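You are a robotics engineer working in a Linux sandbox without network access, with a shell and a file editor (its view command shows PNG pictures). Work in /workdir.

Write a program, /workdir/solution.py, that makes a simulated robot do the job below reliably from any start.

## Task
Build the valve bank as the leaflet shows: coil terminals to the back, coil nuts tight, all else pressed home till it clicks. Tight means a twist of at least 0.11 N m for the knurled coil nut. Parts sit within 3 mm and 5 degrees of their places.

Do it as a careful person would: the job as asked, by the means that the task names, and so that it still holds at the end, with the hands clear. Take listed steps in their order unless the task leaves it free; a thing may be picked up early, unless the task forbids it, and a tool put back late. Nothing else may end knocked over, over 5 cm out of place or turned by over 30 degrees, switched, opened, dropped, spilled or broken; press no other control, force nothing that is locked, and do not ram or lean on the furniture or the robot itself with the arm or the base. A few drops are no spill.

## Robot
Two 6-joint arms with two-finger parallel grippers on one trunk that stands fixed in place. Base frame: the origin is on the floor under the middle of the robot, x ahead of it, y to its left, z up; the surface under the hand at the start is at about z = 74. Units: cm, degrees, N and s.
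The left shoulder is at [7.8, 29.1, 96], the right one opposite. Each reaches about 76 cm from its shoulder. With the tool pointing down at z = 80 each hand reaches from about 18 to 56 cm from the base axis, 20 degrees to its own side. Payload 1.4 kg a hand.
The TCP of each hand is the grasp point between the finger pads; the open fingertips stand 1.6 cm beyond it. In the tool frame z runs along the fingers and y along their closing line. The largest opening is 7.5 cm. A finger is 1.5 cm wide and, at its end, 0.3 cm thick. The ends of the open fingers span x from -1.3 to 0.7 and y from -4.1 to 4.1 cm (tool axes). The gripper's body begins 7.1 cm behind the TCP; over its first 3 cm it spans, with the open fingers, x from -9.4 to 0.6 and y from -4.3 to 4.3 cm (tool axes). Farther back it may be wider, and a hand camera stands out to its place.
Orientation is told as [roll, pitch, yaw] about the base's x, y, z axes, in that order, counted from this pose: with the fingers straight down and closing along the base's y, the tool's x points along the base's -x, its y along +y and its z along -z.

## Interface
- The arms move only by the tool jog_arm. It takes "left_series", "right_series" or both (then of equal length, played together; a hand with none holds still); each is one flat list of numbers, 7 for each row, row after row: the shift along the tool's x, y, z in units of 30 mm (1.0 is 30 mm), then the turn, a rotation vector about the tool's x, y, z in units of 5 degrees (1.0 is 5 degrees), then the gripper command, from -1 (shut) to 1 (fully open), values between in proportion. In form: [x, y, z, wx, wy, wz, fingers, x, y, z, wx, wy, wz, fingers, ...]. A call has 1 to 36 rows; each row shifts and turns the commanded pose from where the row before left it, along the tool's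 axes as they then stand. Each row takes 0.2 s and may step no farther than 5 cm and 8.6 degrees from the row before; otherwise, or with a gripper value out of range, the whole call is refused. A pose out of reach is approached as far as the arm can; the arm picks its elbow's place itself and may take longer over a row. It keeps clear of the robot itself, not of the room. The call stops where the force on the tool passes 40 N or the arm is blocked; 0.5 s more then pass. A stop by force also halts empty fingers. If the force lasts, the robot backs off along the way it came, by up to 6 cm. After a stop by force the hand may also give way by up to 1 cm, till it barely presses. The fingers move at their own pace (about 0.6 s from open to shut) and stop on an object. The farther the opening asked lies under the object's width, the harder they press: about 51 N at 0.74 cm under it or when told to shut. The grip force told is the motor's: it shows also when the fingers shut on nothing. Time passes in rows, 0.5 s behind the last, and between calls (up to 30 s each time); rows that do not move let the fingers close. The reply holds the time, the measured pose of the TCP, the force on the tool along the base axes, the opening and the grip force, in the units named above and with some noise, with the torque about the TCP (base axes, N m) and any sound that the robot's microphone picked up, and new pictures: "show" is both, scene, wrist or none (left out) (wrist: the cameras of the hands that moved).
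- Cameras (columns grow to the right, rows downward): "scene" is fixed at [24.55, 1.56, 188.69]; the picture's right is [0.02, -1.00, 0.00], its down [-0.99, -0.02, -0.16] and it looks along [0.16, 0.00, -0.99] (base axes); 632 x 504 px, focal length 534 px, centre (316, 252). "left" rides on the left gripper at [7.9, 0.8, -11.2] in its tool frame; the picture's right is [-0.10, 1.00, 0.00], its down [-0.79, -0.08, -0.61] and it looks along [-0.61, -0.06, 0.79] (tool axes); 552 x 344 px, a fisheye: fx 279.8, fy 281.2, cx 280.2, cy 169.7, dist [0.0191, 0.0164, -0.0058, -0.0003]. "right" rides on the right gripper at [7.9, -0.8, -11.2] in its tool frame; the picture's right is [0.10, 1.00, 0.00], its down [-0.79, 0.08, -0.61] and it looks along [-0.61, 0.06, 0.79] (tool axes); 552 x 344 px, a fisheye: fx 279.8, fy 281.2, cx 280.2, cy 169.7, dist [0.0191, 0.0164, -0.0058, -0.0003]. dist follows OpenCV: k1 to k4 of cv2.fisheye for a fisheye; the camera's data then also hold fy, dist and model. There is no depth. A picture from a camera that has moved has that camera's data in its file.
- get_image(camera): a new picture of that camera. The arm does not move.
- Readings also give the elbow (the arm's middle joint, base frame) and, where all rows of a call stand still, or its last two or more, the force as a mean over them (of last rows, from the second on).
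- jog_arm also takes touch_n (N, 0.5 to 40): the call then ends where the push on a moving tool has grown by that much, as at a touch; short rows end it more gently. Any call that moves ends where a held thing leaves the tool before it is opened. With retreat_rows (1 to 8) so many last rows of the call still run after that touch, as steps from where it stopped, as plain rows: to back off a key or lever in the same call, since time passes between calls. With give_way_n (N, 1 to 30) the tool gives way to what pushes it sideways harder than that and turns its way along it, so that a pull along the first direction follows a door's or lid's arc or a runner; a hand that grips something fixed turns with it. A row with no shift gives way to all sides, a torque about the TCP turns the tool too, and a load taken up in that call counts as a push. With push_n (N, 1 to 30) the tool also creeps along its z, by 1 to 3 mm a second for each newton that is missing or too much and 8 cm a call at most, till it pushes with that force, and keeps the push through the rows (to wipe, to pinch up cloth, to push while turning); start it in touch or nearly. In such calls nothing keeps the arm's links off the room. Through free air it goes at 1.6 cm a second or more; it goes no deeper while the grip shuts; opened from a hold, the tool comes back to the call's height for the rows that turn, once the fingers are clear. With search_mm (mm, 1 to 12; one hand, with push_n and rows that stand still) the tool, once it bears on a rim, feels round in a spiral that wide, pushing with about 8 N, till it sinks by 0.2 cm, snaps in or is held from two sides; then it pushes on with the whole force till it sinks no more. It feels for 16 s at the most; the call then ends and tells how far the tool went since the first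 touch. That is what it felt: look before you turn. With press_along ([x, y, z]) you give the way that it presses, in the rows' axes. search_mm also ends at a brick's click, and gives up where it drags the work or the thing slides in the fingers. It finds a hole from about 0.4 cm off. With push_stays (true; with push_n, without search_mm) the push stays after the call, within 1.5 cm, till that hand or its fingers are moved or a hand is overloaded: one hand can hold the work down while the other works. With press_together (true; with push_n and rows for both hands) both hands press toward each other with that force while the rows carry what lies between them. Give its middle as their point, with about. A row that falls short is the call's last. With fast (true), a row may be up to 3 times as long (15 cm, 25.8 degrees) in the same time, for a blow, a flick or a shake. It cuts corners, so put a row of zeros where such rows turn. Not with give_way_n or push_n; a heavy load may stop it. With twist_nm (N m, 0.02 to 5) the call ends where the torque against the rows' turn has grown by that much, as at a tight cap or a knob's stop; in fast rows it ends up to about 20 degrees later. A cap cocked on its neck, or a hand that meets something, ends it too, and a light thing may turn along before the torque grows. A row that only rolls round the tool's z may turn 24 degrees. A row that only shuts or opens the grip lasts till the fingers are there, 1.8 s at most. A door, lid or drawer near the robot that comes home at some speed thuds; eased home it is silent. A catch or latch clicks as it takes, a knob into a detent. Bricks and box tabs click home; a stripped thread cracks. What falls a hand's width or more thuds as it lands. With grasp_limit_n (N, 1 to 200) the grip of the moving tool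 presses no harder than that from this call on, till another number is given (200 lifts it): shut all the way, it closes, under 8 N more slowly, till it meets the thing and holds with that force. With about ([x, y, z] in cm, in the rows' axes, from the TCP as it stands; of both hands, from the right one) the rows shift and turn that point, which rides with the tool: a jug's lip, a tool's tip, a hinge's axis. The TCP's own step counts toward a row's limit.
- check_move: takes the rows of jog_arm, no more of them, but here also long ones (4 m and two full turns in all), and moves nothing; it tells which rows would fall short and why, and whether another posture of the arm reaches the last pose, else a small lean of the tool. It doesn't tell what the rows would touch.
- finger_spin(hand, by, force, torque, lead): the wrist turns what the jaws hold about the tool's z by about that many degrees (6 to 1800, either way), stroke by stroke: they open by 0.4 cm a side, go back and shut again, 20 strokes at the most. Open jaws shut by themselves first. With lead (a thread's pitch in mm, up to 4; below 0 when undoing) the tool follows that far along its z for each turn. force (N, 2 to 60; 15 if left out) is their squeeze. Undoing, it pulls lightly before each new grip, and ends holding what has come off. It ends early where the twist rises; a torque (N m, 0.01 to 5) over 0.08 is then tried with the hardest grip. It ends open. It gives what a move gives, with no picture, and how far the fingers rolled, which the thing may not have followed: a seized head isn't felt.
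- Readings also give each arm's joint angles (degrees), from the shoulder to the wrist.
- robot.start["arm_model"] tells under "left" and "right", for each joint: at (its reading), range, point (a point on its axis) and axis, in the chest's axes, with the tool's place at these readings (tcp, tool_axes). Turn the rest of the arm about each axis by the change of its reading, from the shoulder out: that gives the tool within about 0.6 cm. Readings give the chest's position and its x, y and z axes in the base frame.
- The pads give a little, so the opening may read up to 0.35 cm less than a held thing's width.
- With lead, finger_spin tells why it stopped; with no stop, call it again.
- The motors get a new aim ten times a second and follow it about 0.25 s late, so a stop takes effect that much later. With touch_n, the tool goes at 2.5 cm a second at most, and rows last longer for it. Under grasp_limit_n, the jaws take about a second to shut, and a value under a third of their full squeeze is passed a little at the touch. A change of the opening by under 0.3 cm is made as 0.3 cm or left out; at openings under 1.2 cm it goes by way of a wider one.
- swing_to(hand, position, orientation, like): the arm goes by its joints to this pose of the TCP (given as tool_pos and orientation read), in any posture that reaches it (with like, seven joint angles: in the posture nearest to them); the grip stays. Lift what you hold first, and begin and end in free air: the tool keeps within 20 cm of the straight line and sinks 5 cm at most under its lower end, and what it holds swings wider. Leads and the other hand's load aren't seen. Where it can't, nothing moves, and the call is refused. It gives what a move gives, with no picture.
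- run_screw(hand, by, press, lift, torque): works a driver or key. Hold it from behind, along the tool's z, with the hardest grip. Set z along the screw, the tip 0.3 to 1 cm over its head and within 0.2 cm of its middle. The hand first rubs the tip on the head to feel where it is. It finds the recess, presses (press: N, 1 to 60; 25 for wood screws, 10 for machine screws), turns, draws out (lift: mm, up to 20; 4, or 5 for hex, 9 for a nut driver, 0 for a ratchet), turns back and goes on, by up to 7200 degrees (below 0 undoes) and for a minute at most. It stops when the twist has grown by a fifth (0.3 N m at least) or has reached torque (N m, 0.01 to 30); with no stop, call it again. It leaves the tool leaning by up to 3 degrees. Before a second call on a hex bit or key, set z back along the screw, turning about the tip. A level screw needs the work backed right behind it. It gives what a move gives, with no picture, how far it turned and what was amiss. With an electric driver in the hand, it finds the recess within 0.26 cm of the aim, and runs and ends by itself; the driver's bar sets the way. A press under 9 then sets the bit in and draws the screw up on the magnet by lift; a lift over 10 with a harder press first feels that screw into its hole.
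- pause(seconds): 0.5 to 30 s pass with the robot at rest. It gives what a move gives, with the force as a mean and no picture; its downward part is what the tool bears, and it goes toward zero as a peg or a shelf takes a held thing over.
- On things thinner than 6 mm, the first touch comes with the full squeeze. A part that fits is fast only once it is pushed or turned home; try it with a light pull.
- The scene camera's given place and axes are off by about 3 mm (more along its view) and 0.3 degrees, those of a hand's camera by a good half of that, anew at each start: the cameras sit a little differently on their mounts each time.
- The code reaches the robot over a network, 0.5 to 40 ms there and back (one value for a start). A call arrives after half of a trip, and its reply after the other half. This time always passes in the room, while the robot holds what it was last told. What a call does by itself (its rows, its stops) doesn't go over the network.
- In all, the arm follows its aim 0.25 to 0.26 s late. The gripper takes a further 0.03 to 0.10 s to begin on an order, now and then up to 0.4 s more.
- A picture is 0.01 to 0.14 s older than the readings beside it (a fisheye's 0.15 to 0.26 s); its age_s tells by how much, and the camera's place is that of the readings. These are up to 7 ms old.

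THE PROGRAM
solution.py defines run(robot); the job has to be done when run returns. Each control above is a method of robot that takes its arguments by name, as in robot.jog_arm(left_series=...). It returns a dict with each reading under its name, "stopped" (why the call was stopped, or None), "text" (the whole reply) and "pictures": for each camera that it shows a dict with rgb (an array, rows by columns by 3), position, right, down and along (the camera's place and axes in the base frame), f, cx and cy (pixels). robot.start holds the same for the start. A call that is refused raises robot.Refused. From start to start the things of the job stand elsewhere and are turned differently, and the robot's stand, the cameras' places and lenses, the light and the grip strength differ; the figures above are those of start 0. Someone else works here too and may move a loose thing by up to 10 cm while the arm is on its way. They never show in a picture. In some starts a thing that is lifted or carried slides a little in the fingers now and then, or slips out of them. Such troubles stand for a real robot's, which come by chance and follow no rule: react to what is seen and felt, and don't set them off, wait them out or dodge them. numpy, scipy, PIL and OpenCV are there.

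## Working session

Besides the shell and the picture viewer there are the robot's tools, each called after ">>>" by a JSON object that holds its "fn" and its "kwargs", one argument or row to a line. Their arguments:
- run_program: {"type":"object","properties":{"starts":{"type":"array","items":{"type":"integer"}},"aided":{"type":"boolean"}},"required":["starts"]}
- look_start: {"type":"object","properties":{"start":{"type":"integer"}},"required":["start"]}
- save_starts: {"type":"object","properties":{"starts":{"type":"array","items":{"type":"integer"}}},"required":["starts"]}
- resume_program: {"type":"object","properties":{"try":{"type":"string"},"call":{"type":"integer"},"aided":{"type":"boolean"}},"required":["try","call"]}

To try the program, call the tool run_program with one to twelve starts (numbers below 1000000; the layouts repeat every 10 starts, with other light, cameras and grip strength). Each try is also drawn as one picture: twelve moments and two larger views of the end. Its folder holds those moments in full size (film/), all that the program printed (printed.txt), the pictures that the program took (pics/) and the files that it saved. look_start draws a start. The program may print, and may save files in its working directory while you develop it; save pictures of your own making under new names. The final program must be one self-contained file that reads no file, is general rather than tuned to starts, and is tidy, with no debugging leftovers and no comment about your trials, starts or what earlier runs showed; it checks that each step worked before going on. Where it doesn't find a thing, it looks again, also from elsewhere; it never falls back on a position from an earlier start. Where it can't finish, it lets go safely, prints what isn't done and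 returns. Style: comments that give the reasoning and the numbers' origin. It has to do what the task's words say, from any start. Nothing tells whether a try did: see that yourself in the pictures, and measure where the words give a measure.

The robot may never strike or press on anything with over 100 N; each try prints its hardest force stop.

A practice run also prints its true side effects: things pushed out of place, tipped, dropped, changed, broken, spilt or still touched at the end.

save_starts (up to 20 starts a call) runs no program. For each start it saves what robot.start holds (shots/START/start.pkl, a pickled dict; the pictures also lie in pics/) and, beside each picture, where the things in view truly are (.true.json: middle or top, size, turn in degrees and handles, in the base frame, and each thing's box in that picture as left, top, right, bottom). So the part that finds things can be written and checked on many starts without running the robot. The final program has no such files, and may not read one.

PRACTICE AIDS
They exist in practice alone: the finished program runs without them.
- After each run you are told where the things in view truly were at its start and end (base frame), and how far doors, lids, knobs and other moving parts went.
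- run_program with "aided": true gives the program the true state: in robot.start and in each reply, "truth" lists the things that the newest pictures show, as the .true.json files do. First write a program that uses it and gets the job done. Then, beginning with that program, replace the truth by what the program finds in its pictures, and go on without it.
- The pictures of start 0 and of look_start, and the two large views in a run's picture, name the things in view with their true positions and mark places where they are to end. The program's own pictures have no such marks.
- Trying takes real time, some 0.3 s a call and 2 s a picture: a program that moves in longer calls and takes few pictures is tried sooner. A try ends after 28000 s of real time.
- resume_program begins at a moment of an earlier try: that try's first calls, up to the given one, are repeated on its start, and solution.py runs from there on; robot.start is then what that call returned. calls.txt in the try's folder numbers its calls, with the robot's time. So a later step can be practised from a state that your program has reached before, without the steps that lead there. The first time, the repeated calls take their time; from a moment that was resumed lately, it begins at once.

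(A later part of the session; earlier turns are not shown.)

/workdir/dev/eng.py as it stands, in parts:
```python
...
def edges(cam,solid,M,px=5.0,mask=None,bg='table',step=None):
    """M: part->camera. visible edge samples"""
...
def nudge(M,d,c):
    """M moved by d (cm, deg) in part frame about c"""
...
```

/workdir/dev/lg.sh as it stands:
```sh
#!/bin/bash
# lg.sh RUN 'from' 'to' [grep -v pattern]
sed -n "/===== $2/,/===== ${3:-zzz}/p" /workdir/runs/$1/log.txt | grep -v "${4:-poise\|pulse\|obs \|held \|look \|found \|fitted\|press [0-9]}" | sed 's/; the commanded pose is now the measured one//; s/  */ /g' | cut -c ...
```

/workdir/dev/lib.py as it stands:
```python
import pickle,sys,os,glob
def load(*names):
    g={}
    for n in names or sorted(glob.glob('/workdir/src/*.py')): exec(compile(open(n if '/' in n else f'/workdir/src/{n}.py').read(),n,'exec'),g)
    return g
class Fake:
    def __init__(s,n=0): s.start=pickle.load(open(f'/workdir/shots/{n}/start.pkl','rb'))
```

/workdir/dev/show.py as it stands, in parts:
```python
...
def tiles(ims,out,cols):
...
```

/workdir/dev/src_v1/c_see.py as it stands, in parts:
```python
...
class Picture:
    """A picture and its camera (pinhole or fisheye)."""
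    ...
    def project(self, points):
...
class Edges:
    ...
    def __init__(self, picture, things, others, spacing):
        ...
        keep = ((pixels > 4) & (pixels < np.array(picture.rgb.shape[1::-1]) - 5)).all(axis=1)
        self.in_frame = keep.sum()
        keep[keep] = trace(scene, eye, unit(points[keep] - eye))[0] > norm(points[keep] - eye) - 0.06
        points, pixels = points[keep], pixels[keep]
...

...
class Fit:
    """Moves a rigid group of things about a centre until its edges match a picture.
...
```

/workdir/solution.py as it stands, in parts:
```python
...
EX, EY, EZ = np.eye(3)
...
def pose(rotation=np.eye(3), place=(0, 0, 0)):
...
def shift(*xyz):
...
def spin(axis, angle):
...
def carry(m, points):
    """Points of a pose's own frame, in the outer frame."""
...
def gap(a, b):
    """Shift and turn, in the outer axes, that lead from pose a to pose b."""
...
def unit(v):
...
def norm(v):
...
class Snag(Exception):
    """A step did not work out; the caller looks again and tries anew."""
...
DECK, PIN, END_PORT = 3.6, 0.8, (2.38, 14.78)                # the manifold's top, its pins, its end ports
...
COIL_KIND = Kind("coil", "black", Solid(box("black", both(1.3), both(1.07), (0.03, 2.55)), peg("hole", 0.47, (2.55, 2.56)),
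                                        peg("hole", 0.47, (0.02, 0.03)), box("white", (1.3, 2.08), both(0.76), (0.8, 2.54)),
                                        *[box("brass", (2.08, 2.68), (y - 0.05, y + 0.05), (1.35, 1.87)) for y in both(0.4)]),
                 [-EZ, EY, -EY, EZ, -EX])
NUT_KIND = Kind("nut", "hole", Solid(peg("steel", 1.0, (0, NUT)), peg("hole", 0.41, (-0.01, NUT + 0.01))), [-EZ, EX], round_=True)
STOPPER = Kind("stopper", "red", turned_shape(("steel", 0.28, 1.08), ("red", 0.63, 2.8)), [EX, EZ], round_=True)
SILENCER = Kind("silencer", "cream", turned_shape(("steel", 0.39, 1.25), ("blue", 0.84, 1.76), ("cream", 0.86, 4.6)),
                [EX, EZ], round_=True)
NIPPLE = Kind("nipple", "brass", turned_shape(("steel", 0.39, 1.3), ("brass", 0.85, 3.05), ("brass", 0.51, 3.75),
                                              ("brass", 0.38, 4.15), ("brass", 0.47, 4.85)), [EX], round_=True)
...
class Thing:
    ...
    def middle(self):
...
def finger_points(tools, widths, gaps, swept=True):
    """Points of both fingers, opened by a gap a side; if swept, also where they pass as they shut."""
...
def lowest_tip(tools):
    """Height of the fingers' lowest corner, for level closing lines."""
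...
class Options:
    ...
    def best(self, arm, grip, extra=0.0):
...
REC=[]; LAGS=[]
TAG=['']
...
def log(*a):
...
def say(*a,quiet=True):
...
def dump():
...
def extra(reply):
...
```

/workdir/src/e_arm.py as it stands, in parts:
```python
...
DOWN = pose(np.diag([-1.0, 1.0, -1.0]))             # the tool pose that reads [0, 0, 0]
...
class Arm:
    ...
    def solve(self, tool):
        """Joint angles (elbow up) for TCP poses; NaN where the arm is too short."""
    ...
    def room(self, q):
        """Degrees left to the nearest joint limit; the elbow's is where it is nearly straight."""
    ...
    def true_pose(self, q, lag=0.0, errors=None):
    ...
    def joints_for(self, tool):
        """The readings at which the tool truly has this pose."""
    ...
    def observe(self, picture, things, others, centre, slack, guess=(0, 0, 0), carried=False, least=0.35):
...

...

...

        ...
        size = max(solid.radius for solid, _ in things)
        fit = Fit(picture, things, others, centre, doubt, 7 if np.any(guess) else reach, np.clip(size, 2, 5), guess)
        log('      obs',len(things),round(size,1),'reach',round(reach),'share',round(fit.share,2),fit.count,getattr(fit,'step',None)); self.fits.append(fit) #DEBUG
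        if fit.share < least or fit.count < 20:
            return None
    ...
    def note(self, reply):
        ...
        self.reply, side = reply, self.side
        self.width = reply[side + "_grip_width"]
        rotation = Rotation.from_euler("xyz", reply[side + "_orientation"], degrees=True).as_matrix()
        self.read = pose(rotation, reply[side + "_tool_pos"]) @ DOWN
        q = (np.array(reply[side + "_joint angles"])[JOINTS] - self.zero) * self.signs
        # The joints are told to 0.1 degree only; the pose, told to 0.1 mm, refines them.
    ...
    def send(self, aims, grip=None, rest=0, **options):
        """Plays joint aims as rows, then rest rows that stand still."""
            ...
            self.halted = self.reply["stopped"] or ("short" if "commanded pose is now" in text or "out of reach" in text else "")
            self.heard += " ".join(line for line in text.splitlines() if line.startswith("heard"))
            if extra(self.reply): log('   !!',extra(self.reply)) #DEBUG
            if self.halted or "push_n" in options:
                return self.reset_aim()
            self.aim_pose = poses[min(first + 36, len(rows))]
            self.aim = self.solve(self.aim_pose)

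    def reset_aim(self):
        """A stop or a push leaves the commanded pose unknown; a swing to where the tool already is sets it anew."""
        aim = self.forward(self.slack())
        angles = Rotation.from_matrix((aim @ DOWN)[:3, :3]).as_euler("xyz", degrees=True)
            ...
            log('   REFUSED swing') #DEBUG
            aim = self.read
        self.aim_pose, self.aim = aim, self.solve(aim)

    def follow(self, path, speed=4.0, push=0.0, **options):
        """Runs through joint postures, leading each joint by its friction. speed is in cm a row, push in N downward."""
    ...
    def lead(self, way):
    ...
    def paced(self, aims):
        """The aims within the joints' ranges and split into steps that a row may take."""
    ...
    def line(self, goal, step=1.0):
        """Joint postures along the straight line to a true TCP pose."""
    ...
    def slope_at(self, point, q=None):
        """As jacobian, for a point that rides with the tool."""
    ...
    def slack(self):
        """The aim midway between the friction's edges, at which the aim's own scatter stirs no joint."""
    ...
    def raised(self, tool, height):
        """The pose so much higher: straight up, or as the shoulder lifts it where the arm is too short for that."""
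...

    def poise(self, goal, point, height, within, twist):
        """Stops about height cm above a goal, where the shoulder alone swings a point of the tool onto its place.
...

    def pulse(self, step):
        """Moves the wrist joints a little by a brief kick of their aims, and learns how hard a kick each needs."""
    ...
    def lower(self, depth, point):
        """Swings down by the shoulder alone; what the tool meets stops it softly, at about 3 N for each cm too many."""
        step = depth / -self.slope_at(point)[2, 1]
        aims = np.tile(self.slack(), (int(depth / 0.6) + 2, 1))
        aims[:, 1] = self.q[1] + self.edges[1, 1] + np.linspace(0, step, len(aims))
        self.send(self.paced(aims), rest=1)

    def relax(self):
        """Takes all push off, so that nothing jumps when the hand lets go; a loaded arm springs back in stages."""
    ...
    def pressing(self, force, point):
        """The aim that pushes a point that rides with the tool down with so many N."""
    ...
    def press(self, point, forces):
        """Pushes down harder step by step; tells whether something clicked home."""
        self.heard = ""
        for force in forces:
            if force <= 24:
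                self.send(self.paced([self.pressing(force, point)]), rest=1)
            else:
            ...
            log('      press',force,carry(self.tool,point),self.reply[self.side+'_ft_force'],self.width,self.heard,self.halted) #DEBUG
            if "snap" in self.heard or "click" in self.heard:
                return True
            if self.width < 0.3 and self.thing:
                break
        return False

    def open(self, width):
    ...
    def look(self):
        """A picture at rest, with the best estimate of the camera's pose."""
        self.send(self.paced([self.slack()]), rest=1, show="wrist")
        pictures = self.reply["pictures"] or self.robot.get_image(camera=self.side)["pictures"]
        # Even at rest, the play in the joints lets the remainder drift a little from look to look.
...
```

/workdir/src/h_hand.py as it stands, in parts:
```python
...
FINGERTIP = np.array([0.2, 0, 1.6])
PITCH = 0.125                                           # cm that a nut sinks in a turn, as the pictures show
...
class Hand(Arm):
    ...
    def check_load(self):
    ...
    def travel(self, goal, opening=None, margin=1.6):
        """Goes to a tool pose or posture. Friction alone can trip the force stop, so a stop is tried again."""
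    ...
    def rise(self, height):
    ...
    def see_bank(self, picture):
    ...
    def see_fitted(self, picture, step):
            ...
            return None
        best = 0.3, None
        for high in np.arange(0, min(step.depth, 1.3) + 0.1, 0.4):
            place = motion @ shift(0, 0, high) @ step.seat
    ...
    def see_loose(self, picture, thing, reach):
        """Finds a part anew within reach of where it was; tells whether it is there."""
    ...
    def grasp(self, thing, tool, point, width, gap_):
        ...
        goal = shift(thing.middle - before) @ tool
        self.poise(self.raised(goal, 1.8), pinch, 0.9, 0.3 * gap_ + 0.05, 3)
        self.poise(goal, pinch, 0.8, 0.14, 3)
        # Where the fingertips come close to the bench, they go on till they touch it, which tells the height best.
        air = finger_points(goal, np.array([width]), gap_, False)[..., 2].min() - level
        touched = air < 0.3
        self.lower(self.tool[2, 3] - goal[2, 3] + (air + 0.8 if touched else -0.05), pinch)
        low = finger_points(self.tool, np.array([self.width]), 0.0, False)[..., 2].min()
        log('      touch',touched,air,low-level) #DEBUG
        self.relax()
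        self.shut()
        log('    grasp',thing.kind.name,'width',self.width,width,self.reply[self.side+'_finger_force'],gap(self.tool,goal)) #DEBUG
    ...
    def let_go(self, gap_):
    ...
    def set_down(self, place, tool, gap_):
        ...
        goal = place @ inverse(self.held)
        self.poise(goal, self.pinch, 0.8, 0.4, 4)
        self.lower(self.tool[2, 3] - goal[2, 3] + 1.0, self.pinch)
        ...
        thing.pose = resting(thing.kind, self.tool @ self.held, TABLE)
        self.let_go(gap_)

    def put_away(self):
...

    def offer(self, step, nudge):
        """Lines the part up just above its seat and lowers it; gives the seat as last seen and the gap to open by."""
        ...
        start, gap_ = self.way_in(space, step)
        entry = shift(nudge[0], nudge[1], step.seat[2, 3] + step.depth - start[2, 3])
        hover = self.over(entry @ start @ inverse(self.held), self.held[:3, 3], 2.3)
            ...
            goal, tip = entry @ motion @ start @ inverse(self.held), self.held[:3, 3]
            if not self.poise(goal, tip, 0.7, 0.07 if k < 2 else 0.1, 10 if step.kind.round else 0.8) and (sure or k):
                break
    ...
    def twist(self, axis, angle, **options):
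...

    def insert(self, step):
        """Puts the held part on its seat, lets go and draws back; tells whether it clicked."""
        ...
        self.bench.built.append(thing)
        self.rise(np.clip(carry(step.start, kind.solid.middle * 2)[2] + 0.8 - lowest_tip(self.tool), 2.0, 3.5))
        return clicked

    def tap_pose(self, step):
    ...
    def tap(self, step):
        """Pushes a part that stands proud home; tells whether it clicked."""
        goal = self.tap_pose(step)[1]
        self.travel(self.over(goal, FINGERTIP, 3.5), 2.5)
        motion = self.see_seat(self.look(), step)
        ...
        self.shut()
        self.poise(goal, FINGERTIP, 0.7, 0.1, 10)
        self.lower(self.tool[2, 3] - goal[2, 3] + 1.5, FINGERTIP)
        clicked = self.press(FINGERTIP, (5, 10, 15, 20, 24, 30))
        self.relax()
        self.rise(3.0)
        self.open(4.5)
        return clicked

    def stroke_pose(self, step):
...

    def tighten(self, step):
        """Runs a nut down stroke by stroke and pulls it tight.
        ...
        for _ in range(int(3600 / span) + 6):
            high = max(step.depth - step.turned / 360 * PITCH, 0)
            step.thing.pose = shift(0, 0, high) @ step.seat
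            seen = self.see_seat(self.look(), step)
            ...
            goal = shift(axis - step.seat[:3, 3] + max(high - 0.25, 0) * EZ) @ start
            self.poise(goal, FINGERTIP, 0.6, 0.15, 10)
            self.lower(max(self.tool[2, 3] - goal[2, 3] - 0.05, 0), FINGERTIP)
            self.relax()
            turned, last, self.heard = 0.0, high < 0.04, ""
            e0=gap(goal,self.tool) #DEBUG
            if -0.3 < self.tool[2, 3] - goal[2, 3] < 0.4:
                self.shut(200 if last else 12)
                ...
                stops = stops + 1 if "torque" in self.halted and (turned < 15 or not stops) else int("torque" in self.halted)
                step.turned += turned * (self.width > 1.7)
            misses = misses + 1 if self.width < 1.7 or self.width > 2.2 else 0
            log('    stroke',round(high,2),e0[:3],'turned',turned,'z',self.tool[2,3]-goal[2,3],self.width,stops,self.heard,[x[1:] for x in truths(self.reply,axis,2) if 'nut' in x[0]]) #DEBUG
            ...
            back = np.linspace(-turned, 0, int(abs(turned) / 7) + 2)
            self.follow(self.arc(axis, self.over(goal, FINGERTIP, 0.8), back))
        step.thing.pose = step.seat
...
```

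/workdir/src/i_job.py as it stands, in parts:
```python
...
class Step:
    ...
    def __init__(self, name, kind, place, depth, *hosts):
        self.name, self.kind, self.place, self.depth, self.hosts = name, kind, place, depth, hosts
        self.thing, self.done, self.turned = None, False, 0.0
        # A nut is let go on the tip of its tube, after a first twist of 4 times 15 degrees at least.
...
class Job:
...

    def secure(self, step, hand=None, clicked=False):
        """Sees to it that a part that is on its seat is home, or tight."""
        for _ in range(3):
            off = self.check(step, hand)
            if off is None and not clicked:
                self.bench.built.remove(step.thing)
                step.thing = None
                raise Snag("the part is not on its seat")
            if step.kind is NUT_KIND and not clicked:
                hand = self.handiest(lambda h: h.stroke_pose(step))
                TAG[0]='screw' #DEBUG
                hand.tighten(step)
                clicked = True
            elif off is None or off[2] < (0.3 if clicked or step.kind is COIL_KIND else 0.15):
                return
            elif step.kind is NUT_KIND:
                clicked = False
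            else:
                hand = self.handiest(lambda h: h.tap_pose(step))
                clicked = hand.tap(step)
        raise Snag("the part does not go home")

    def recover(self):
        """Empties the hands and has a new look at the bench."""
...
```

```bash
cd /workdir; cp -r src dev/src_v2; python3 - <<'E'
import re
def sub(path,a,b):
    s=open(path).read(); assert s.count(a)==1,(path,a,s.count(a)); open(path,'w').write(s.replace(a,b))
A='src/e_arm.py'
sub('src/c_see.py',"        self.in_frame = keep.sum()\n","")
sub(A,'''        self.width = reply[side + "_grip_width"]
''','''        self.width = reply[side + "_grip_width"]
        self.heard += " ".join(line for line in reply["text"].splitlines() if line.startswith("heard"))
        if extra(reply) and self.q is not None: log('   !!',extra(reply)) #DEBUG
''')
sub(A,'''            self.heard += " ".join(line for line in text.splitlines() if line.startswith("heard"))
            if extra(self.reply): log('   !!',extra(self.reply)) #DEBUG
''','')
sub(A,'''        """A stop or a push leaves the commanded pose unknown; a swing to where the tool already is sets it anew."""
''','''        """Sets the commanded pose anew, by a swing to where the tool already is.

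        A stop or a push leaves that pose unknown, and over some hundred rows it drifts by millimetres.
        """
''')
sub(A,'''            aim = self.read
        self.aim_pose''','''            aim = self.read if self.halted else self.aim_pose
        self.aim_pose''')
s=open(A).read()
i=s.index('    def poise('); j=s.index('    def pulse(')
s=s[:i]+'''    def poise(self, goal, point, height, level, within, twist):
        """Stops height cm (give or take level) above a goal, where the shoulder alone swings a point onto its place.

        The big joints stick and jump by millimetres, so the last of the miss is taken out with pulses of the wrist.
        twist is the turn about the vertical, in degrees, that does no harm. Tells whether the hand had to move.
        """
        over = self.over(goal, point, max(height, 0.5))
        trust, runs = np.diag(np.array([within, within, np.inf, 2.0, 2.0, twist]) ** -2.0), 0
        for k in range(12):
            slope = self.slope_at(point)
            miss = gap(self.true_pose(self.q) @ shift(point), goal @ shift(point))
            high, arc = -miss[2] - height, slope[:, 1] / slope[2, 1]
            miss, wrist = miss - arc * miss[2], slope[:, 3:] - np.outer(arc, slope[2, 3:])
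            log('      poise',high+height,miss,self.aim-self.q) #DEBUG
            aside = norm(miss[:2]) > within * (1 + k // 4 / 3) or abs(miss[5]) > twist
            if runs < 3 and (abs(high) > 2.5 or norm(miss[:2]) > 0.8 or norm(miss[3:5]) > 3 + runs):
                runs += 1
                self.follow(self.line(over), 1.0, rest=3)
            elif high < -level or high > level and not aside:
                self.lower(high, point)
                self.relax()
            elif aside:
                self.pulse(np.linalg.solve(wrist.T @ trust @ wrist + 0.3 * np.eye(3), wrist.T @ trust @ miss))
            else:
                break
            if self.halted:
                raise Snag("the arm was stopped")
        return k > 0

'''+s[j:]
open(A,'w').write(s)
sub(A,'''        aims = np.tile(self.slack(), (int(depth / 0.6) + 2, 1))
        aims[:, 1] = self.q[1] + self.edges[1, 1] + np.linspace(0, step, len(aims))
        self.send(self.paced(aims), rest=1)
''','''        aims = np.tile(self.slack(), (int(abs(depth) / 0.6) + 2, 1))
        aims[:, 1] = self.q[1] + self.lead(step)[1] + np.linspace(0, step, len(aims))
        b=self.q #DEBUG
        self.send(self.paced(aims), rest=1)
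        log('      lower',depth,step,self.q-b,self.edges[:,1]) #DEBUG
''')
sub(A,'''        """Pushes down harder step by step; tells whether something clicked home."""
        self.heard = ""
        for force in forces:
            if force <= 24:
''','''        """Pushes down harder step by step, till something clicks home or the arm can give no more."""
        for force in forces:
            if self.clicked() or self.width < 0.3 and self.thing:
                break
            if force <= 24:
''')
sub(A,'''            if "snap" in self.heard or "click" in self.heard:
                return True
            if self.width < 0.3 and self.thing:
                break
        return False
''','''            if self.halted and self.thing:
                break

    def clicked(self):
        return "snap" in self.heard or "click" in self.heard
''')
sub(A,'''        self.send(self.paced([self.slack()]), rest=1, show="wrist")
''','''        self.reset_aim()
        self.send([], rest=1, show="wrist")
''')
sub(A,'''        fit = Fit(picture, things, others, centre, doubt, 7 if np.any(guess) else reach, np.clip(size, 2, 5), guess)
        log('      obs',len(things),round(size,1),'reach',round(reach),'share',round(fit.share,2),fit.count,getattr(fit,'step',None)); self.fits.append(fit) #DEBUG
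''','''        fit, ray = None, unit(centre - picture.pose[:3, 3])
        # Distance shows only as size, so a poor fit is tried again from nearer and from farther.
        for depth in (0, -0.9, 0.9):
            if fit is None or fit.share < 0.55:
                again = Fit(picture, things, others, centre, doubt, 7 if np.any(guess) else reach, np.clip(size, 2, 5), guess + depth * ray)
                fit = again if fit is None or again.share > fit.share + 0.08 else fit
        log('      obs',len(things),round(size,1),'reach',round(reach),'share',round(fit.share,2),fit.count,getattr(fit,'step',None)); self.fits.append(fit) #DEBUG
''')
H='src/h_hand.py'
sub(H,'''        self.poise(self.raised(goal, 1.8), pinch, 0.9, 0.3 * gap_ + 0.05, 3)
        self.poise(goal, pinch, 0.8, 0.14, 3)
        # Where the fingertips come close to the bench, they go on till they touch it, which tells the height best.
        air = finger_points(goal, np.array([width]), gap_, False)[..., 2].min() - level
        touched = air < 0.3
        self.lower(self.tool[2, 3] - goal[2, 3] + (air + 0.8 if touched else -0.05), pinch)
        low = finger_points(self.tool, np.array([self.width]), 0.0, False)[..., 2].min()
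        log('      touch',touched,air,low-level) #DEBUG
        self.relax()
''','''        self.poise(self.raised(goal, 1.8), pinch, 0.9, 0.7, 0.3 * gap_ + 0.05, 3)
        # Where the fingertips come close to the bench, they go on till they touch it, which tells the height best.
        air = finger_points(goal, np.array([width]), gap_, False)[..., 2].min() - level
        touched = air < 0.3
        self.poise(goal, pinch, *((0.7, 0.5) if touched else (0, 0.18)), 0.14, 3)
        if touched:
            self.lower(self.tool[2, 3] - goal[2, 3] + air + 0.8, pinch)
            self.relax()
        low = finger_points(self.tool, np.array([self.width]), 0.0, False)[..., 2].min()
        log('      touch',touched,air,low-level) #DEBUG
''')
sub(H,"self.poise(goal, self.pinch, 0.8, 0.4, 4)","self.poise(goal, self.pinch, 0.8, 0.6, 0.4, 4)")
sub(H,"    def offer(self, step, nudge):","    def offer(self, step):")
sub(H,"entry = shift(nudge[0], nudge[1], step.seat","entry = shift(0, 0, step.seat")
sub(H,"self.poise(goal, tip, 0.7, 0.07 if k < 2","self.poise(goal, tip, 0.65, 0.35, 0.07 if k < 2")
sub(H,"self.poise(goal, FINGERTIP, 0.7, 0.1, 10)","self.poise(goal, FINGERTIP, 0.7, 0.5, 0.1, 10)")
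sub(H,'''        clicked = self.press(FINGERTIP, (5, 10, 15, 20, 24, 30))
''','''        self.press(FINGERTIP, (5, 10, 15, 20, 24, 30))
''')
sub(H,'''        goal = self.tap_pose(step)[1]
''','''        goal, self.heard = self.tap_pose(step)[1], ""
''')
sub(H,'''        self.open(4.5)
        return clicked
''','''        self.open(4.5)
        return self.clicked()
''')
s=open(H).read()
i=s.index('    def insert('); j=s.index('        self.let_go(gap_)\n        thing.pose, step.thing')
s=s[:i]+'''    def catch(self, step, seat):
        """Starts a nut on its thread, which takes it within a quarter turn; a light pull then tells whether it has."""
        tip = self.held[:3, 3]
        self.press(tip, (3, 5))
        self.twist(seat[:3, 3], 100, push=4, rest=2)
        self.relax()
        before = self.tool[2, 3]
        self.send(self.paced([self.pressing(-3, tip)]), rest=1)
        log('      pull',self.tool[2,3]-before,gap(seat,self.tool@self.held),self.reply[self.side+'_ft_force']) #DEBUG
        return self.tool[2, 3] - before < 0.45

    def enter(self, step, seat):
        """Presses a part into its seat, feeling round for it if need be; tells whether it is in."""
        tip = self.held[:3, 3]

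        def inside():
            self.check_load()
            return self.clicked() or carry(self.tool, tip)[2] - seat[2, 3] < 0.5 * step.depth + 0.25

        self.press(tip, (4, 8))
        if not inside():
            self.send([], rest=6, push_n=8, search_mm=4, press_along=(-self.tool[2, :3]).tolist())
            log('      search',carry(self.tool,tip)-seat[:3,3],self.reply['time']) #DEBUG
        if inside() or step.depth == PIN:
            self.press(tip, (8, 12) if step.kind is COIL_KIND else (12, 16, 20, 24))
        return inside()

    def insert(self, step):
        """Puts the held part on its seat, lets go and draws back; tells whether it clicked."""
        thing, kind, self.heard = self.thing, step.kind, ""
        for _ in range(4):
            seat, gap_ = self.offer(step)
            home = self.catch(step, seat) if kind is NUT_KIND else self.enter(step, seat)
            say('    pressed',step.name,home,self.clicked(),gap(seat, self.tool @ self.held)) #DEBUG
            if home:
                break
            self.relax()
            self.rise(2.0)
        else:
            raise Snag("the part does not find its seat")
'''+s[j:]
s=s.replace("lowest_tip(self.tool), 2.0, 3.5))\n        return clicked","lowest_tip(self.tool), 2.0, 3.5))\n        return self.clicked()")
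open(H,'w').write(s)
sub(H,'''            self.poise(goal, FINGERTIP, 0.6, 0.15, 10)
            self.lower(max(self.tool[2, 3] - goal[2, 3] - 0.05, 0), FINGERTIP)
            self.relax()
''','''            self.poise(shift(0, 0, 0.08) @ goal, FINGERTIP, 0, 0.2, 0.16, 10)
''')
sub(H,"if -0.3 < self.tool[2, 3] - goal[2, 3] < 0.4:","if -0.2 < self.tool[2, 3] - goal[2, 3] < 0.4 and norm(gap(self.tool, goal)[:2]) < 0.5:")
sub(H,"self.over(goal, FINGERTIP, 0.8), back))","self.over(goal, FINGERTIP, 0.6), back))")
sub(H,"best = 0.3, None\n","best = 0.38, None\n")
J='src/i_job.py'
s=open(J).read()
i=s.index('    def secure('); j=s.index('    def recover(')
s=s[:i]+'''    def secure(self, step, hand=None, clicked=False):
        """Sees to it that a part that is on its seat is home, or tight."""
        for tries in range(4):
            off = self.check(step, hand)
            if off is None and not clicked:
                self.bench.built.remove(step.thing)
                step.thing = None
                raise Snag("the part is not on its seat")
            high = 0 if off is None else off[2]
            # A part may have clicked unheard; then it lies flush and two more pushes change nothing.
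            if high < 0.3 and (clicked or step.kind is COIL_KIND) or high < 0.12 and tries > 1:
                return
            if step.kind is NUT_KIND:
                hand, clicked = self.handiest(lambda h: h.stroke_pose(step)), True
                TAG[0]='screw' #DEBUG
                hand.tighten(step, high)
            else:
                hand = self.handiest(lambda h: h.tap_pose(step))
                TAG[0]='tap' #DEBUG
                clicked = hand.tap(step)
        raise Snag("the part does not go home")

'''+s[j:]
s=s.replace("self.thing, self.done, self.turned = None, False, 0.0","self.thing, self.done = None, False")
open(J,'w').write(s)
sub(H,"    def tighten(self, step):","    def tighten(self, step, high):")
sub(H,'''            high = max(step.depth - step.turned / 360 * PITCH, 0)
''','')
sub(H,"                step.turned += turned * (self.width > 1.7)\n","                high = max(high - turned / 360 * PITCH * (self.width > 1.7), 0)\n")
sub(H,"last, self.heard = 0.0, high < 0.04","last, self.heard = 0.0, high < 0.02")
E
cat > dev/e22.py <<'E'

def run(robot):
    job=Job(robot); job.survey()
    out=[]
    for kind in (SILENCER,NIPPLE,STOPPER):
        for th in job.at_hand(kind)[:2]:
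            hand=job.use(job.hands[int(th.middle[1]<0)])
            a=th.pose[:3,2]; yaw0=np.degrees(np.arctan2(a[1],a[0]))
            n=0
            for yaw in (90,-90,0,180):
                tool=shift(th.middle+[0,0,3.5])@spin(EZ,yaw0+yaw)@shift(-2.0,0,0)@DOWN@spin(EY,25)
                if hand.room(hand.joints_for(tool))>3 and n<3:
                    n+=1
                    hand.travel(tool,7.5); TAG[0]='model '+kind.name
                    p=hand.look(); hand.see_bank(p); ok=hand.see_loose(p,th,2.0)
                    out.append((len(REC)-1,kind.name,ok,th.pose.copy(),p.pose.copy()))
    dump(); pickle.dump(out,open('out.pkl','wb'))
E
dev/mk.sh dev/e22.py; python3 dev/undef.py solution.py
```

```text
undefined set()
unknown self attrs {'STEP'}
unused set()
```

>>> {"fn": "run_program", "kwargs": {
  "starts": [0,6],
  "aided": true
}}

```text
start 0: the program ran to its end; ended at 116 s after 49 calls; force stops 0; side effects: none; picture: runs/018_start0/film.png
truly, at the start (base frame, cm): plug-on coil middle [54.5, 43.7, 75.3], turned -101.0 degrees; plug-on coil middle [45.0, 22.2, 75.3], turned -78.0 degrees; plug-on coil middle [60.7, 27.3, 75.3], turned -62.0 degrees; plug-on coil middle [64.7, 11.2, 75.3], turned -83.0 degrees; blue bank valve middle [48.6, 28.3, 77.0], turned -121.0 degrees; green bank valve middle [33.7, 29.9, 75.1], turned -97.0 degrees; yellow bank valve middle [63.0, 2.0, 75.1], turned 174.0 degrees; orange bank valve middle [72.4, 33.0, 75.1], turned 80.0 degrees; knurled coil nut middle [37.4, -34.8, 74.6], turned -1.0 degrees; knurled coil nut middle [27.3, -31.9, 74.6], turned -37.0 degrees; knurled coil nut middle [59.4, -18.8, 74.6], turned 147.0 degrees; knurled coil nut middle [42.9, -46.8, 74.6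], turned -130.0 degrees; blanking plate middle [43.7, 40.4, 74.9], turned 51.0 degrees; port stopper middle [39.0, -30.4, 74.6], turned -105.0 degrees; port stopper middle [62.7, -32.1, 74.6], turned 152.0 degrees; push-in gauge middle [33.8, -27.3, 76.1], turned 105.0 degrees
truly, at the end (base frame, cm): plug-on coil middle [54.5, 43.7, 75.3], turned -101.0 degrees; plug-on coil middle [45.0, 22.2, 75.3], turned -78.0 degrees; plug-on coil middle [60.7, 27.3, 75.3], turned -62.0 degrees; plug-on coil middle [64.7, 11.2, 75.3], turned -83.0 degrees; blue bank valve middle [48.6, 28.3, 77.0], turned -121.0 degrees; green bank valve middle [33.7, 29.9, 75.1], turned -97.0 degrees; yellow bank valve middle [63.0, 2.0, 75.1], turned 174.0 degrees; orange bank valve middle [72.4, 33.0, 75.1], turned 80.0 degrees; knurled coil nut middle [37.4, -34.8, 74.6], turned -1.0 degrees; knurled coil nut middle [27.3, -31.9, 74.6], turned -37.0 degrees; knurled coil nut middle [59.4, -18.8, 74.6], turned 147.0 degrees; knurled coil nut middle [42.9, -46.8, 74.6], turned -130.0 degrees; blanking plate middle [43.7, 40.4, 74.9], turned 51.0 degrees; port stopper middle [39.0, -30.4, 74.6], turned -105.0 degrees; port stopper middle [62.7, -32.1, 74.6], turned 152.0 degrees; push-in gauge middle [32.0, -27.3, 75.5], turned 156.0 degrees

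start 6: the program ran to its end; ended at 83 s after 35 calls; force stops 0; side effects: none; picture: runs/018_start6/film.png
truly, at the start (base frame, cm): plug-on coil middle [66.1, 22.6, 75.3], turned -87.0 degrees; plug-on coil middle [56.2, 22.9, 75.3], turned -110.0 degrees; plug-on coil middle [48.6, 7.2, 75.3], turned -111.0 degrees; plug-on coil middle [65.2, 6.1, 75.3], turned -61.0 degrees; blue bank valve middle [37.5, 2.0, 77.0], turned -106.0 degrees; green bank valve middle [40.9, 28.0, 75.1], turned 80.0 degrees; yellow bank valve middle [63.0, -3.9, 75.1], turned -66.0 degrees; orange bank valve middle [42.5, 16.3, 77.0], turned -117.0 degrees; knurled coil nut middle [37.8, -14.8, 74.6], turned -75.0 degrees; knurled coil nut middle [34.0, -48.8, 74.6], turned 84.0 degrees; knurled coil nut middle [37.4, -24.3, 74.6], turned -151.0 degrees; knurled coil nut middle [37.6, -29.6, 74.6], turned -17.0 degrees; blanking plate middle [60.0, 29.8, 74.9], turned 124.0 degrees; port stopper middle [63.2, -54.8, 74.6], turned 101.0 degrees; port stopper middle [39.6, -40.9, 74.6], turned -64.0 degrees; push-in gauge middle [34.0, -41.9, 76.1], turned -158.0 degrees
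truly, at the end (base frame, cm): plug-on coil middle [66.1, 22.6, 75.3], turned -87.0 degrees; plug-on coil middle [56.2, 22.9, 75.3], turned -110.0 degrees; plug-on coil middle [48.6, 7.2, 75.3], turned -111.0 degrees; plug-on coil middle [65.2, 6.1, 75.3], turned -61.0 degrees; blue bank valve middle [37.5, 2.0, 77.0], turned -106.0 degrees; green bank valve middle [40.9, 28.0, 75.1], turned 80.0 degrees; yellow bank valve middle [63.0, -3.9, 75.1], turned -66.0 degrees; orange bank valve middle [42.5, 16.3, 77.0], turned -117.0 degrees; knurled coil nut middle [37.8, -14.8, 74.6], turned -75.0 degrees; knurled coil nut middle [37.4, -24.3, 74.6], turned -151.0 degrees; knurled coil nut middle [37.6, -29.6, 74.6], turned -17.0 degrees; blanking plate middle [60.0, 29.8, 74.9], turned 124.0 degrees; port stopper middle [63.2, -54.8, 74.6], turned 101.0 degrees; port stopper middle [39.6, -40.9, 74.6], turned -64.0 degrees; push-in gauge middle [33.2, -41.4, 75.5], turned 166.0 degrees; supply nipple middle [61.5, -17.7, 74.9], turned -115.0 degrees
```

```bash
cd /workdir; cat > dev/rect.py <<'E'
import sys,pickle,cv2,numpy as np
sys.path.insert(0,'/workdir/dev')
from lib import load
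from show import tiles
g=load(); globals().update({k:v for k,v in g.items() if not k.startswith('__')})
ims=[]
K={'silencer':SILENCER,'nipple':NIPPLE,'stopper':STOPPER}
for run in sys.argv[1:]:
    R=pickle.load(open(f'runs/{run}/rec.pkl','rb'))
    for i,name,ok,place,cam in pickle.load(open(f'runs/{run}/out.pkl','rb')):
        d=dict(R[i]['pic']); d['rgb']=cv2.imdecode(np.frombuffer(d['rgb'],np.uint8),1)
        p=Picture(d,cam); o=place[:3,3]; ax=place[:3,2]; v=unit(o+2*ax-cam[:3,3]); side=unit(np.cross(ax,v))
        S=64; u=np.arange(-0.5,5.7,1/S); w=np.arange(-1.3,1.3,1/S)
        P=o+u[None,:,None]*ax+w[:,None,None]*side
        px=p.project(P).astype(np.float32)
        im=np.ascontiguousarray(cv2.remap(d['rgb'],px[...,0],px[...,1],cv2.INTER_CUBIC)[...,::-1])
        for k in np.arange(0,5.6,0.5):
            x=int((k+0.5)*S); cv2.line(im,(x,0),(x,14 if k%1==0 else 7),(0,0,255),1); cv2.line(im,(x,len(w)-1),(x,len(w)-(14 if k%1==0 else 7)),(0,0,255),1)
        for x,y,r,lo,hi in K[name].solid.pegs:
            for a in (lo,hi):
                for b in (-r,r): cv2.circle(im,(int((a+.5)*S),int((b+1.3)*S)),1,(0,255,0),-1)
        cv2.putText(im,f"{run[-1]}:{i} {ok} cos {v@ax:.2f} d {norm(o+2*ax-cam[:3,3]):.1f}",(4,28),0,0.45,(0,255,255),1); ims.append(im)
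tiles(ims,'/workdir/v/m.png',3)
E
python3 dev/rect.py 018_start0 018_start6
```

```text
(no output)
```

View /workdir/v/m.png

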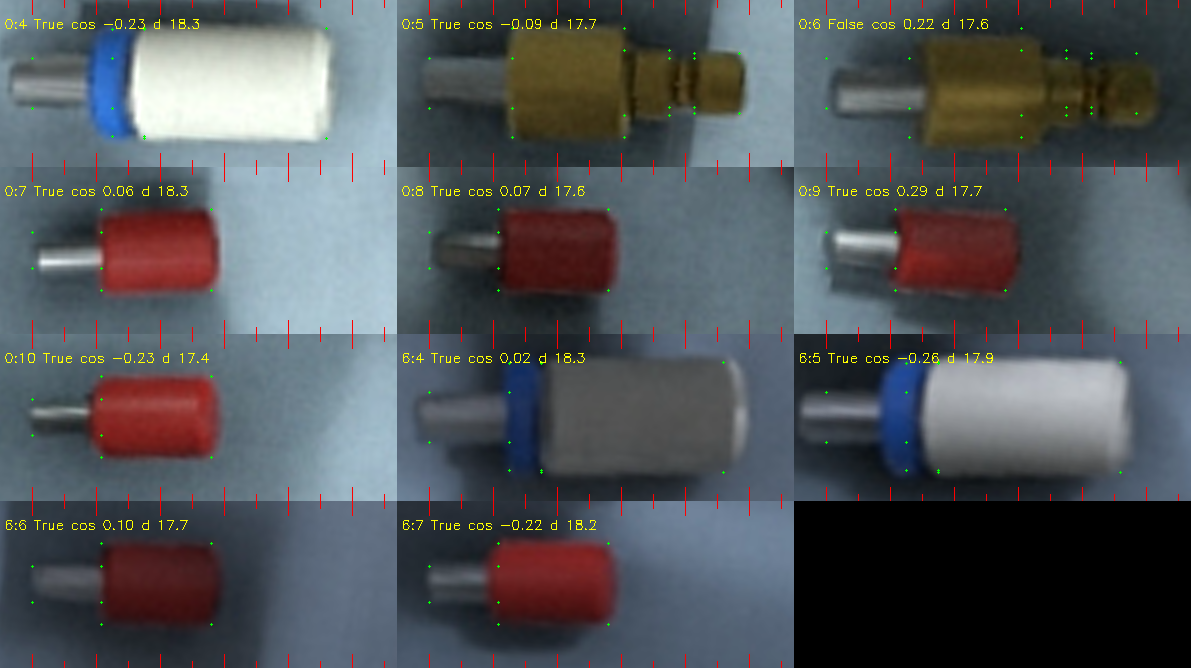

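```bash
cd /workdir; sed -n '1,/===== blue/p' runs/015_start6/log.txt | grep -v "poise\|pulse\|found [^c]" | sed 's/  */ /g' | cut -c1-200; W=200 dev/lg.sh 015_start6 'coil on the orange' 'nut on the blue' 'poise\|pulse\|found [^c]' | head -12; W=200 dev/lg.sh 015_start5 'green valve' 'plate' 'poise\|pulse\|found\|held\|press [0-9]\|fitted' | head -70
```

```text
 look 0 survey
 found coil [66.71 22.62 75.27] 3.22 0
 found coil [65.81 6.08 75.27] 3.66 0
 found coil [56.81 22.92 75.27] 2.82 0
 found coil [49.01 7.36 75.27] 2.88 0
== early yellow valve [63.55 -3.96 75.1 ] inf
 pick yellow valve R [63.55 -3.96 75.1 ] lean 30.0 yaw 18.36 w 2.8 $ 4.56 49.28 False False
 look 1 42.9
 obs 1 8.0 reach 14 share 0.59 306 [ 0.02 0.02 -0.05 -0.06 -0.04 0.02]
 obs 1 20.7 reach 44 share 0.87 927 [-0.57 0.25 -0.1 1.42 -1.2 -0.59]
 look 2 48.8
 obs 1 8.0 reach 5 share 0.54 302 [-0. 0.01 -0.01 -0.02 -0.05 0. ]
 obs 1 20.7 reach 11 share 0.85 859 [-0.04 -0.09 0.12 0. -0.19 0.32]
 look 3 57.2
 obs 1 8.0 reach 5 share 0.57 303 [ 0. -0. 0. -0.03 -0.01 -0.01]
 obs 1 20.7 reach 9 share 0.9 843 [-0.02 0.1 -0.02 0.11 -0.15 -0.02]
 look 4 pick yellow valve 63.7
 obs 1 20.7 reach 43 share 0.74 73 [-0.01 -0.13 -0.26 -0.17 0.21 0.02]
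 find yellow valve 0.2 [-0.41 0. -0. ] 2
 obs 1 5.0 reach 18 share 0.26 187 [-0.31 -0.1 -0.06 0.03 0.14 -0.05]
SNAG clearing the way the part is not where it was
 look 5 survey
 found coil [66.71 22.62 75.27] 3.18 0
 found coil [65.81 6.08 75.27] 3.59 0
 found coil [56.81 22.92 75.27] 2.79 0
 found coil [49.01 7.36 75.27] 2.85 0
===== blue valve 6.3 76.2 77
===== coil on the orange valve 761.1 842.1 468
SNAG coil on the orange valve no hand can take it
 look 89 survey
 found coil [65.81 6.08 75.27] 3.58 0
SNAG coil on the orange valve no hand can take it
 look 90 survey
 found coil [65.81 6.08 75.27] 3.59 0
SNAG coil on the orange valve no hand can take it
 look 91 survey
 found coil [65.81 6.08 75.27] 3.6 0
SNAG coil on the orange valve no hand can take it
 look 92 survey
===== green valve 95.5 10.8 76
 pick green valve L [58.23 44.21 75.1 ] lean 40.0 yaw 40.39 w 0.78 $ 1.0 24.53 False False
 look 10 pick green valve 111.8
 find green valve 2.21 [-0.41 0.41 -0. ] 1
 obs 1 5.0 reach 23 share 0.89 252 [-0.17 0.48 -0.14 0.01 0.2 2.38]
 pick green valve L [58.19 44.48 75.1 ] lean 40.0 yaw 39.85 w 0.78 $ 1.0 24.53 False False
 look 11 pick green valve 115.6
 obs 1 5.0 reach 21 share 0.87 260 [ 0.02 0.04 -0.01 -0.01 0.02 -0.22]
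 touch True 0.28 1.46
 grasp green valve width 0.0 0.78 45.7 [-0.96 -0.2 -1.3 -1.66 2.15 -0.86]
SNAG green valve the fingers missed the part
 look 12 survey
 pick green valve L [58.83 44.29 75.1 ] lean 40.0 yaw 43.51 w 0.78 $ 1.0 24.48 False False
 look 13 pick green valve 158.1
 find green valve 2.3 [ 0. 0.41 -0. ] 1
 obs 1 5.0 reach 21 share 0.9 253 [-0.03 0.27 -0.06 -0.03 0.04 4.76]
 pick green valve L [58.81 44.48 75.1 ] lean 40.0 yaw 42.24 w 0.78 $ 1.0 24.48 False False
 look 14 pick green valve 161.5
 obs 1 5.0 reach 20 share 0.91 257 [ 0. 0.12 -0. 0. -0.03 -0.14]
 touch True 0.28 0.09
 grasp green valve width 0.73 0.78 60.3 [ 0.06 0.16 0.15 -0.67 -0.21 -0.21]
 look 15 pick green valve 170.9
 look 16 put 183.1
 pick green valve L [35.43 21.76 77. ] lean 20.0 yaw -45.05 w 2.2 $ 0.43 0.96 True False
 look 17 pick green valve 196.4
 find green valve 2.74 [ 0. -0.41 0. ] 0
 obs 1 5.0 reach 22 share 0.85 232 [-0. -0.26 0.05 -0.07 -0.03 0.37]
 pick green valve L [35.41 21.56 77. ] lean 20.0 yaw -44.63 w 2.2 $ 0.42 0.95 True False
 look 18 pick green valve 198.9
 obs 1 5.0 reach 22 share 0.82 252 [ 0.01 -0.15 0.05 -0.05 -0.02 -0.26]
 touch False 0.61 0.49
 grasp green valve width 2.17 2.2 59.9 [ 0.11 -0.07 0.09 -0.44 -0.43 -0.48]
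 look 19 pick green valve 206.6
 look 20 insert green valve 215.3
 obs 1 20.7 reach 10 share 0.81 1125 [ 0.04 0.09 0.01 0.09 -0.08 0.15]
 look 21 insert green valve 221.9
 obs 1 20.7 reach 7 share 0.82 1281 [ 0.05 0.04 0.02 -0.06 -0.02 0.04]
 look 22 insert green valve 224.1
 obs 1 20.7 reach 5 share 0.81 1257 [ 0.01 0.01 -0.01 -0.02 0.01 0.01]
 entry 2 [ 0.17 -0.15 0.79 -1.43 1.35 -0.12]
 !! ['heard: snap']
 pressed green valve True [ 0.09 -0.25 0.08 -0.99 2.19 -0.22]
 look 23 check green valve 236.9
 obs 1 20.7 reach 7 share 0.83 1137 [ 0.02 -0.06 -0. -0.01 -0.03 0.07]
 off green valve [ 0.06 0.03 -0.01 0.01 0.69 0.02] [([48.5, -2.2, 80.7], -90.0, 1)]
===== yellow valve 236.9 10.8 165
 pick yellow valve R [36.67 -2.48 75.1 ] lean -30.0 yaw 154.79 w 0.78 $ 1.78 21.51 False False
 look 24 check green valve 264.1
 obs 1 8.0 reach 14 share 0.55 313 [-0.12 0.06 -0.03 -0.02 -0.01 0.02]
 obs 1 20.7 reach 44 share 0.87 808 [-1.19 0.58 -0.48 1.45 0.88 -3.03]
 look 25 check green valve 269.6
 obs 1 8.0 reach 5 share 0.52 306 [ 0. 0. -0.01 0. -0.03 -0.01]
 obs 1 20.7 reach 11 share 0.8 621 [-0. -0.07 0.05 0.11 0.05 0.2 ]
 look 26 check green valve 277.7
 obs 1 8.0 reach 5 share 0.59 306 [-0. 0. -0. -0.02 -0.02 -0.02]
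 obs 1 20.7 reach 9 share 0.9 819 [ 0.03 0.1 -0.02 0.09 -0.22 0.08]
 look 27 pick yellow valve 288.6
 obs 1 20.7 reach 16 share 0.84 324 [-0.07 0.31 0.11 0.09 -0.27 0.06]
 find yellow valve 3.4 [ 0. 0. -0.] 1
 obs 1 5.0 reach 16 share 0.82 140 [ 0.05 0.11 -0.01 0.02 -0.02 -2.73]
 pick yellow valve R [36.71 -2.38 75.1 ] lean -30.0 yaw 154.77 w 0.78 $ 1.78 21.51 False False
 look 28 pick yellow valve 290.9
 obs 1 5.0 reach 18 share 0.78 160 [ 0.05 -0.03 -0.02 0.01 -0.02 -0.1 ]
 touch True 0.12 0.34
 grasp yellow valve width 0.73 0.78 60.2 [ 0.08 0.06 -0.21 0.01 0.89 -0.07]
 look 29 pick yellow valve 298.3
 look 30 put 307.5
 pick yellow valve R [33.94 -2.04 77. ] lean 20.0 yaw 0.01 w 2.2 $ 0.11 0.62 True False
 look 31 pick yellow valve 322.0
 obs 1 20.7 reach 7 share 0.85 481 [ 0.22 -0.06 0.11 0.29 -0. -0.12]
```

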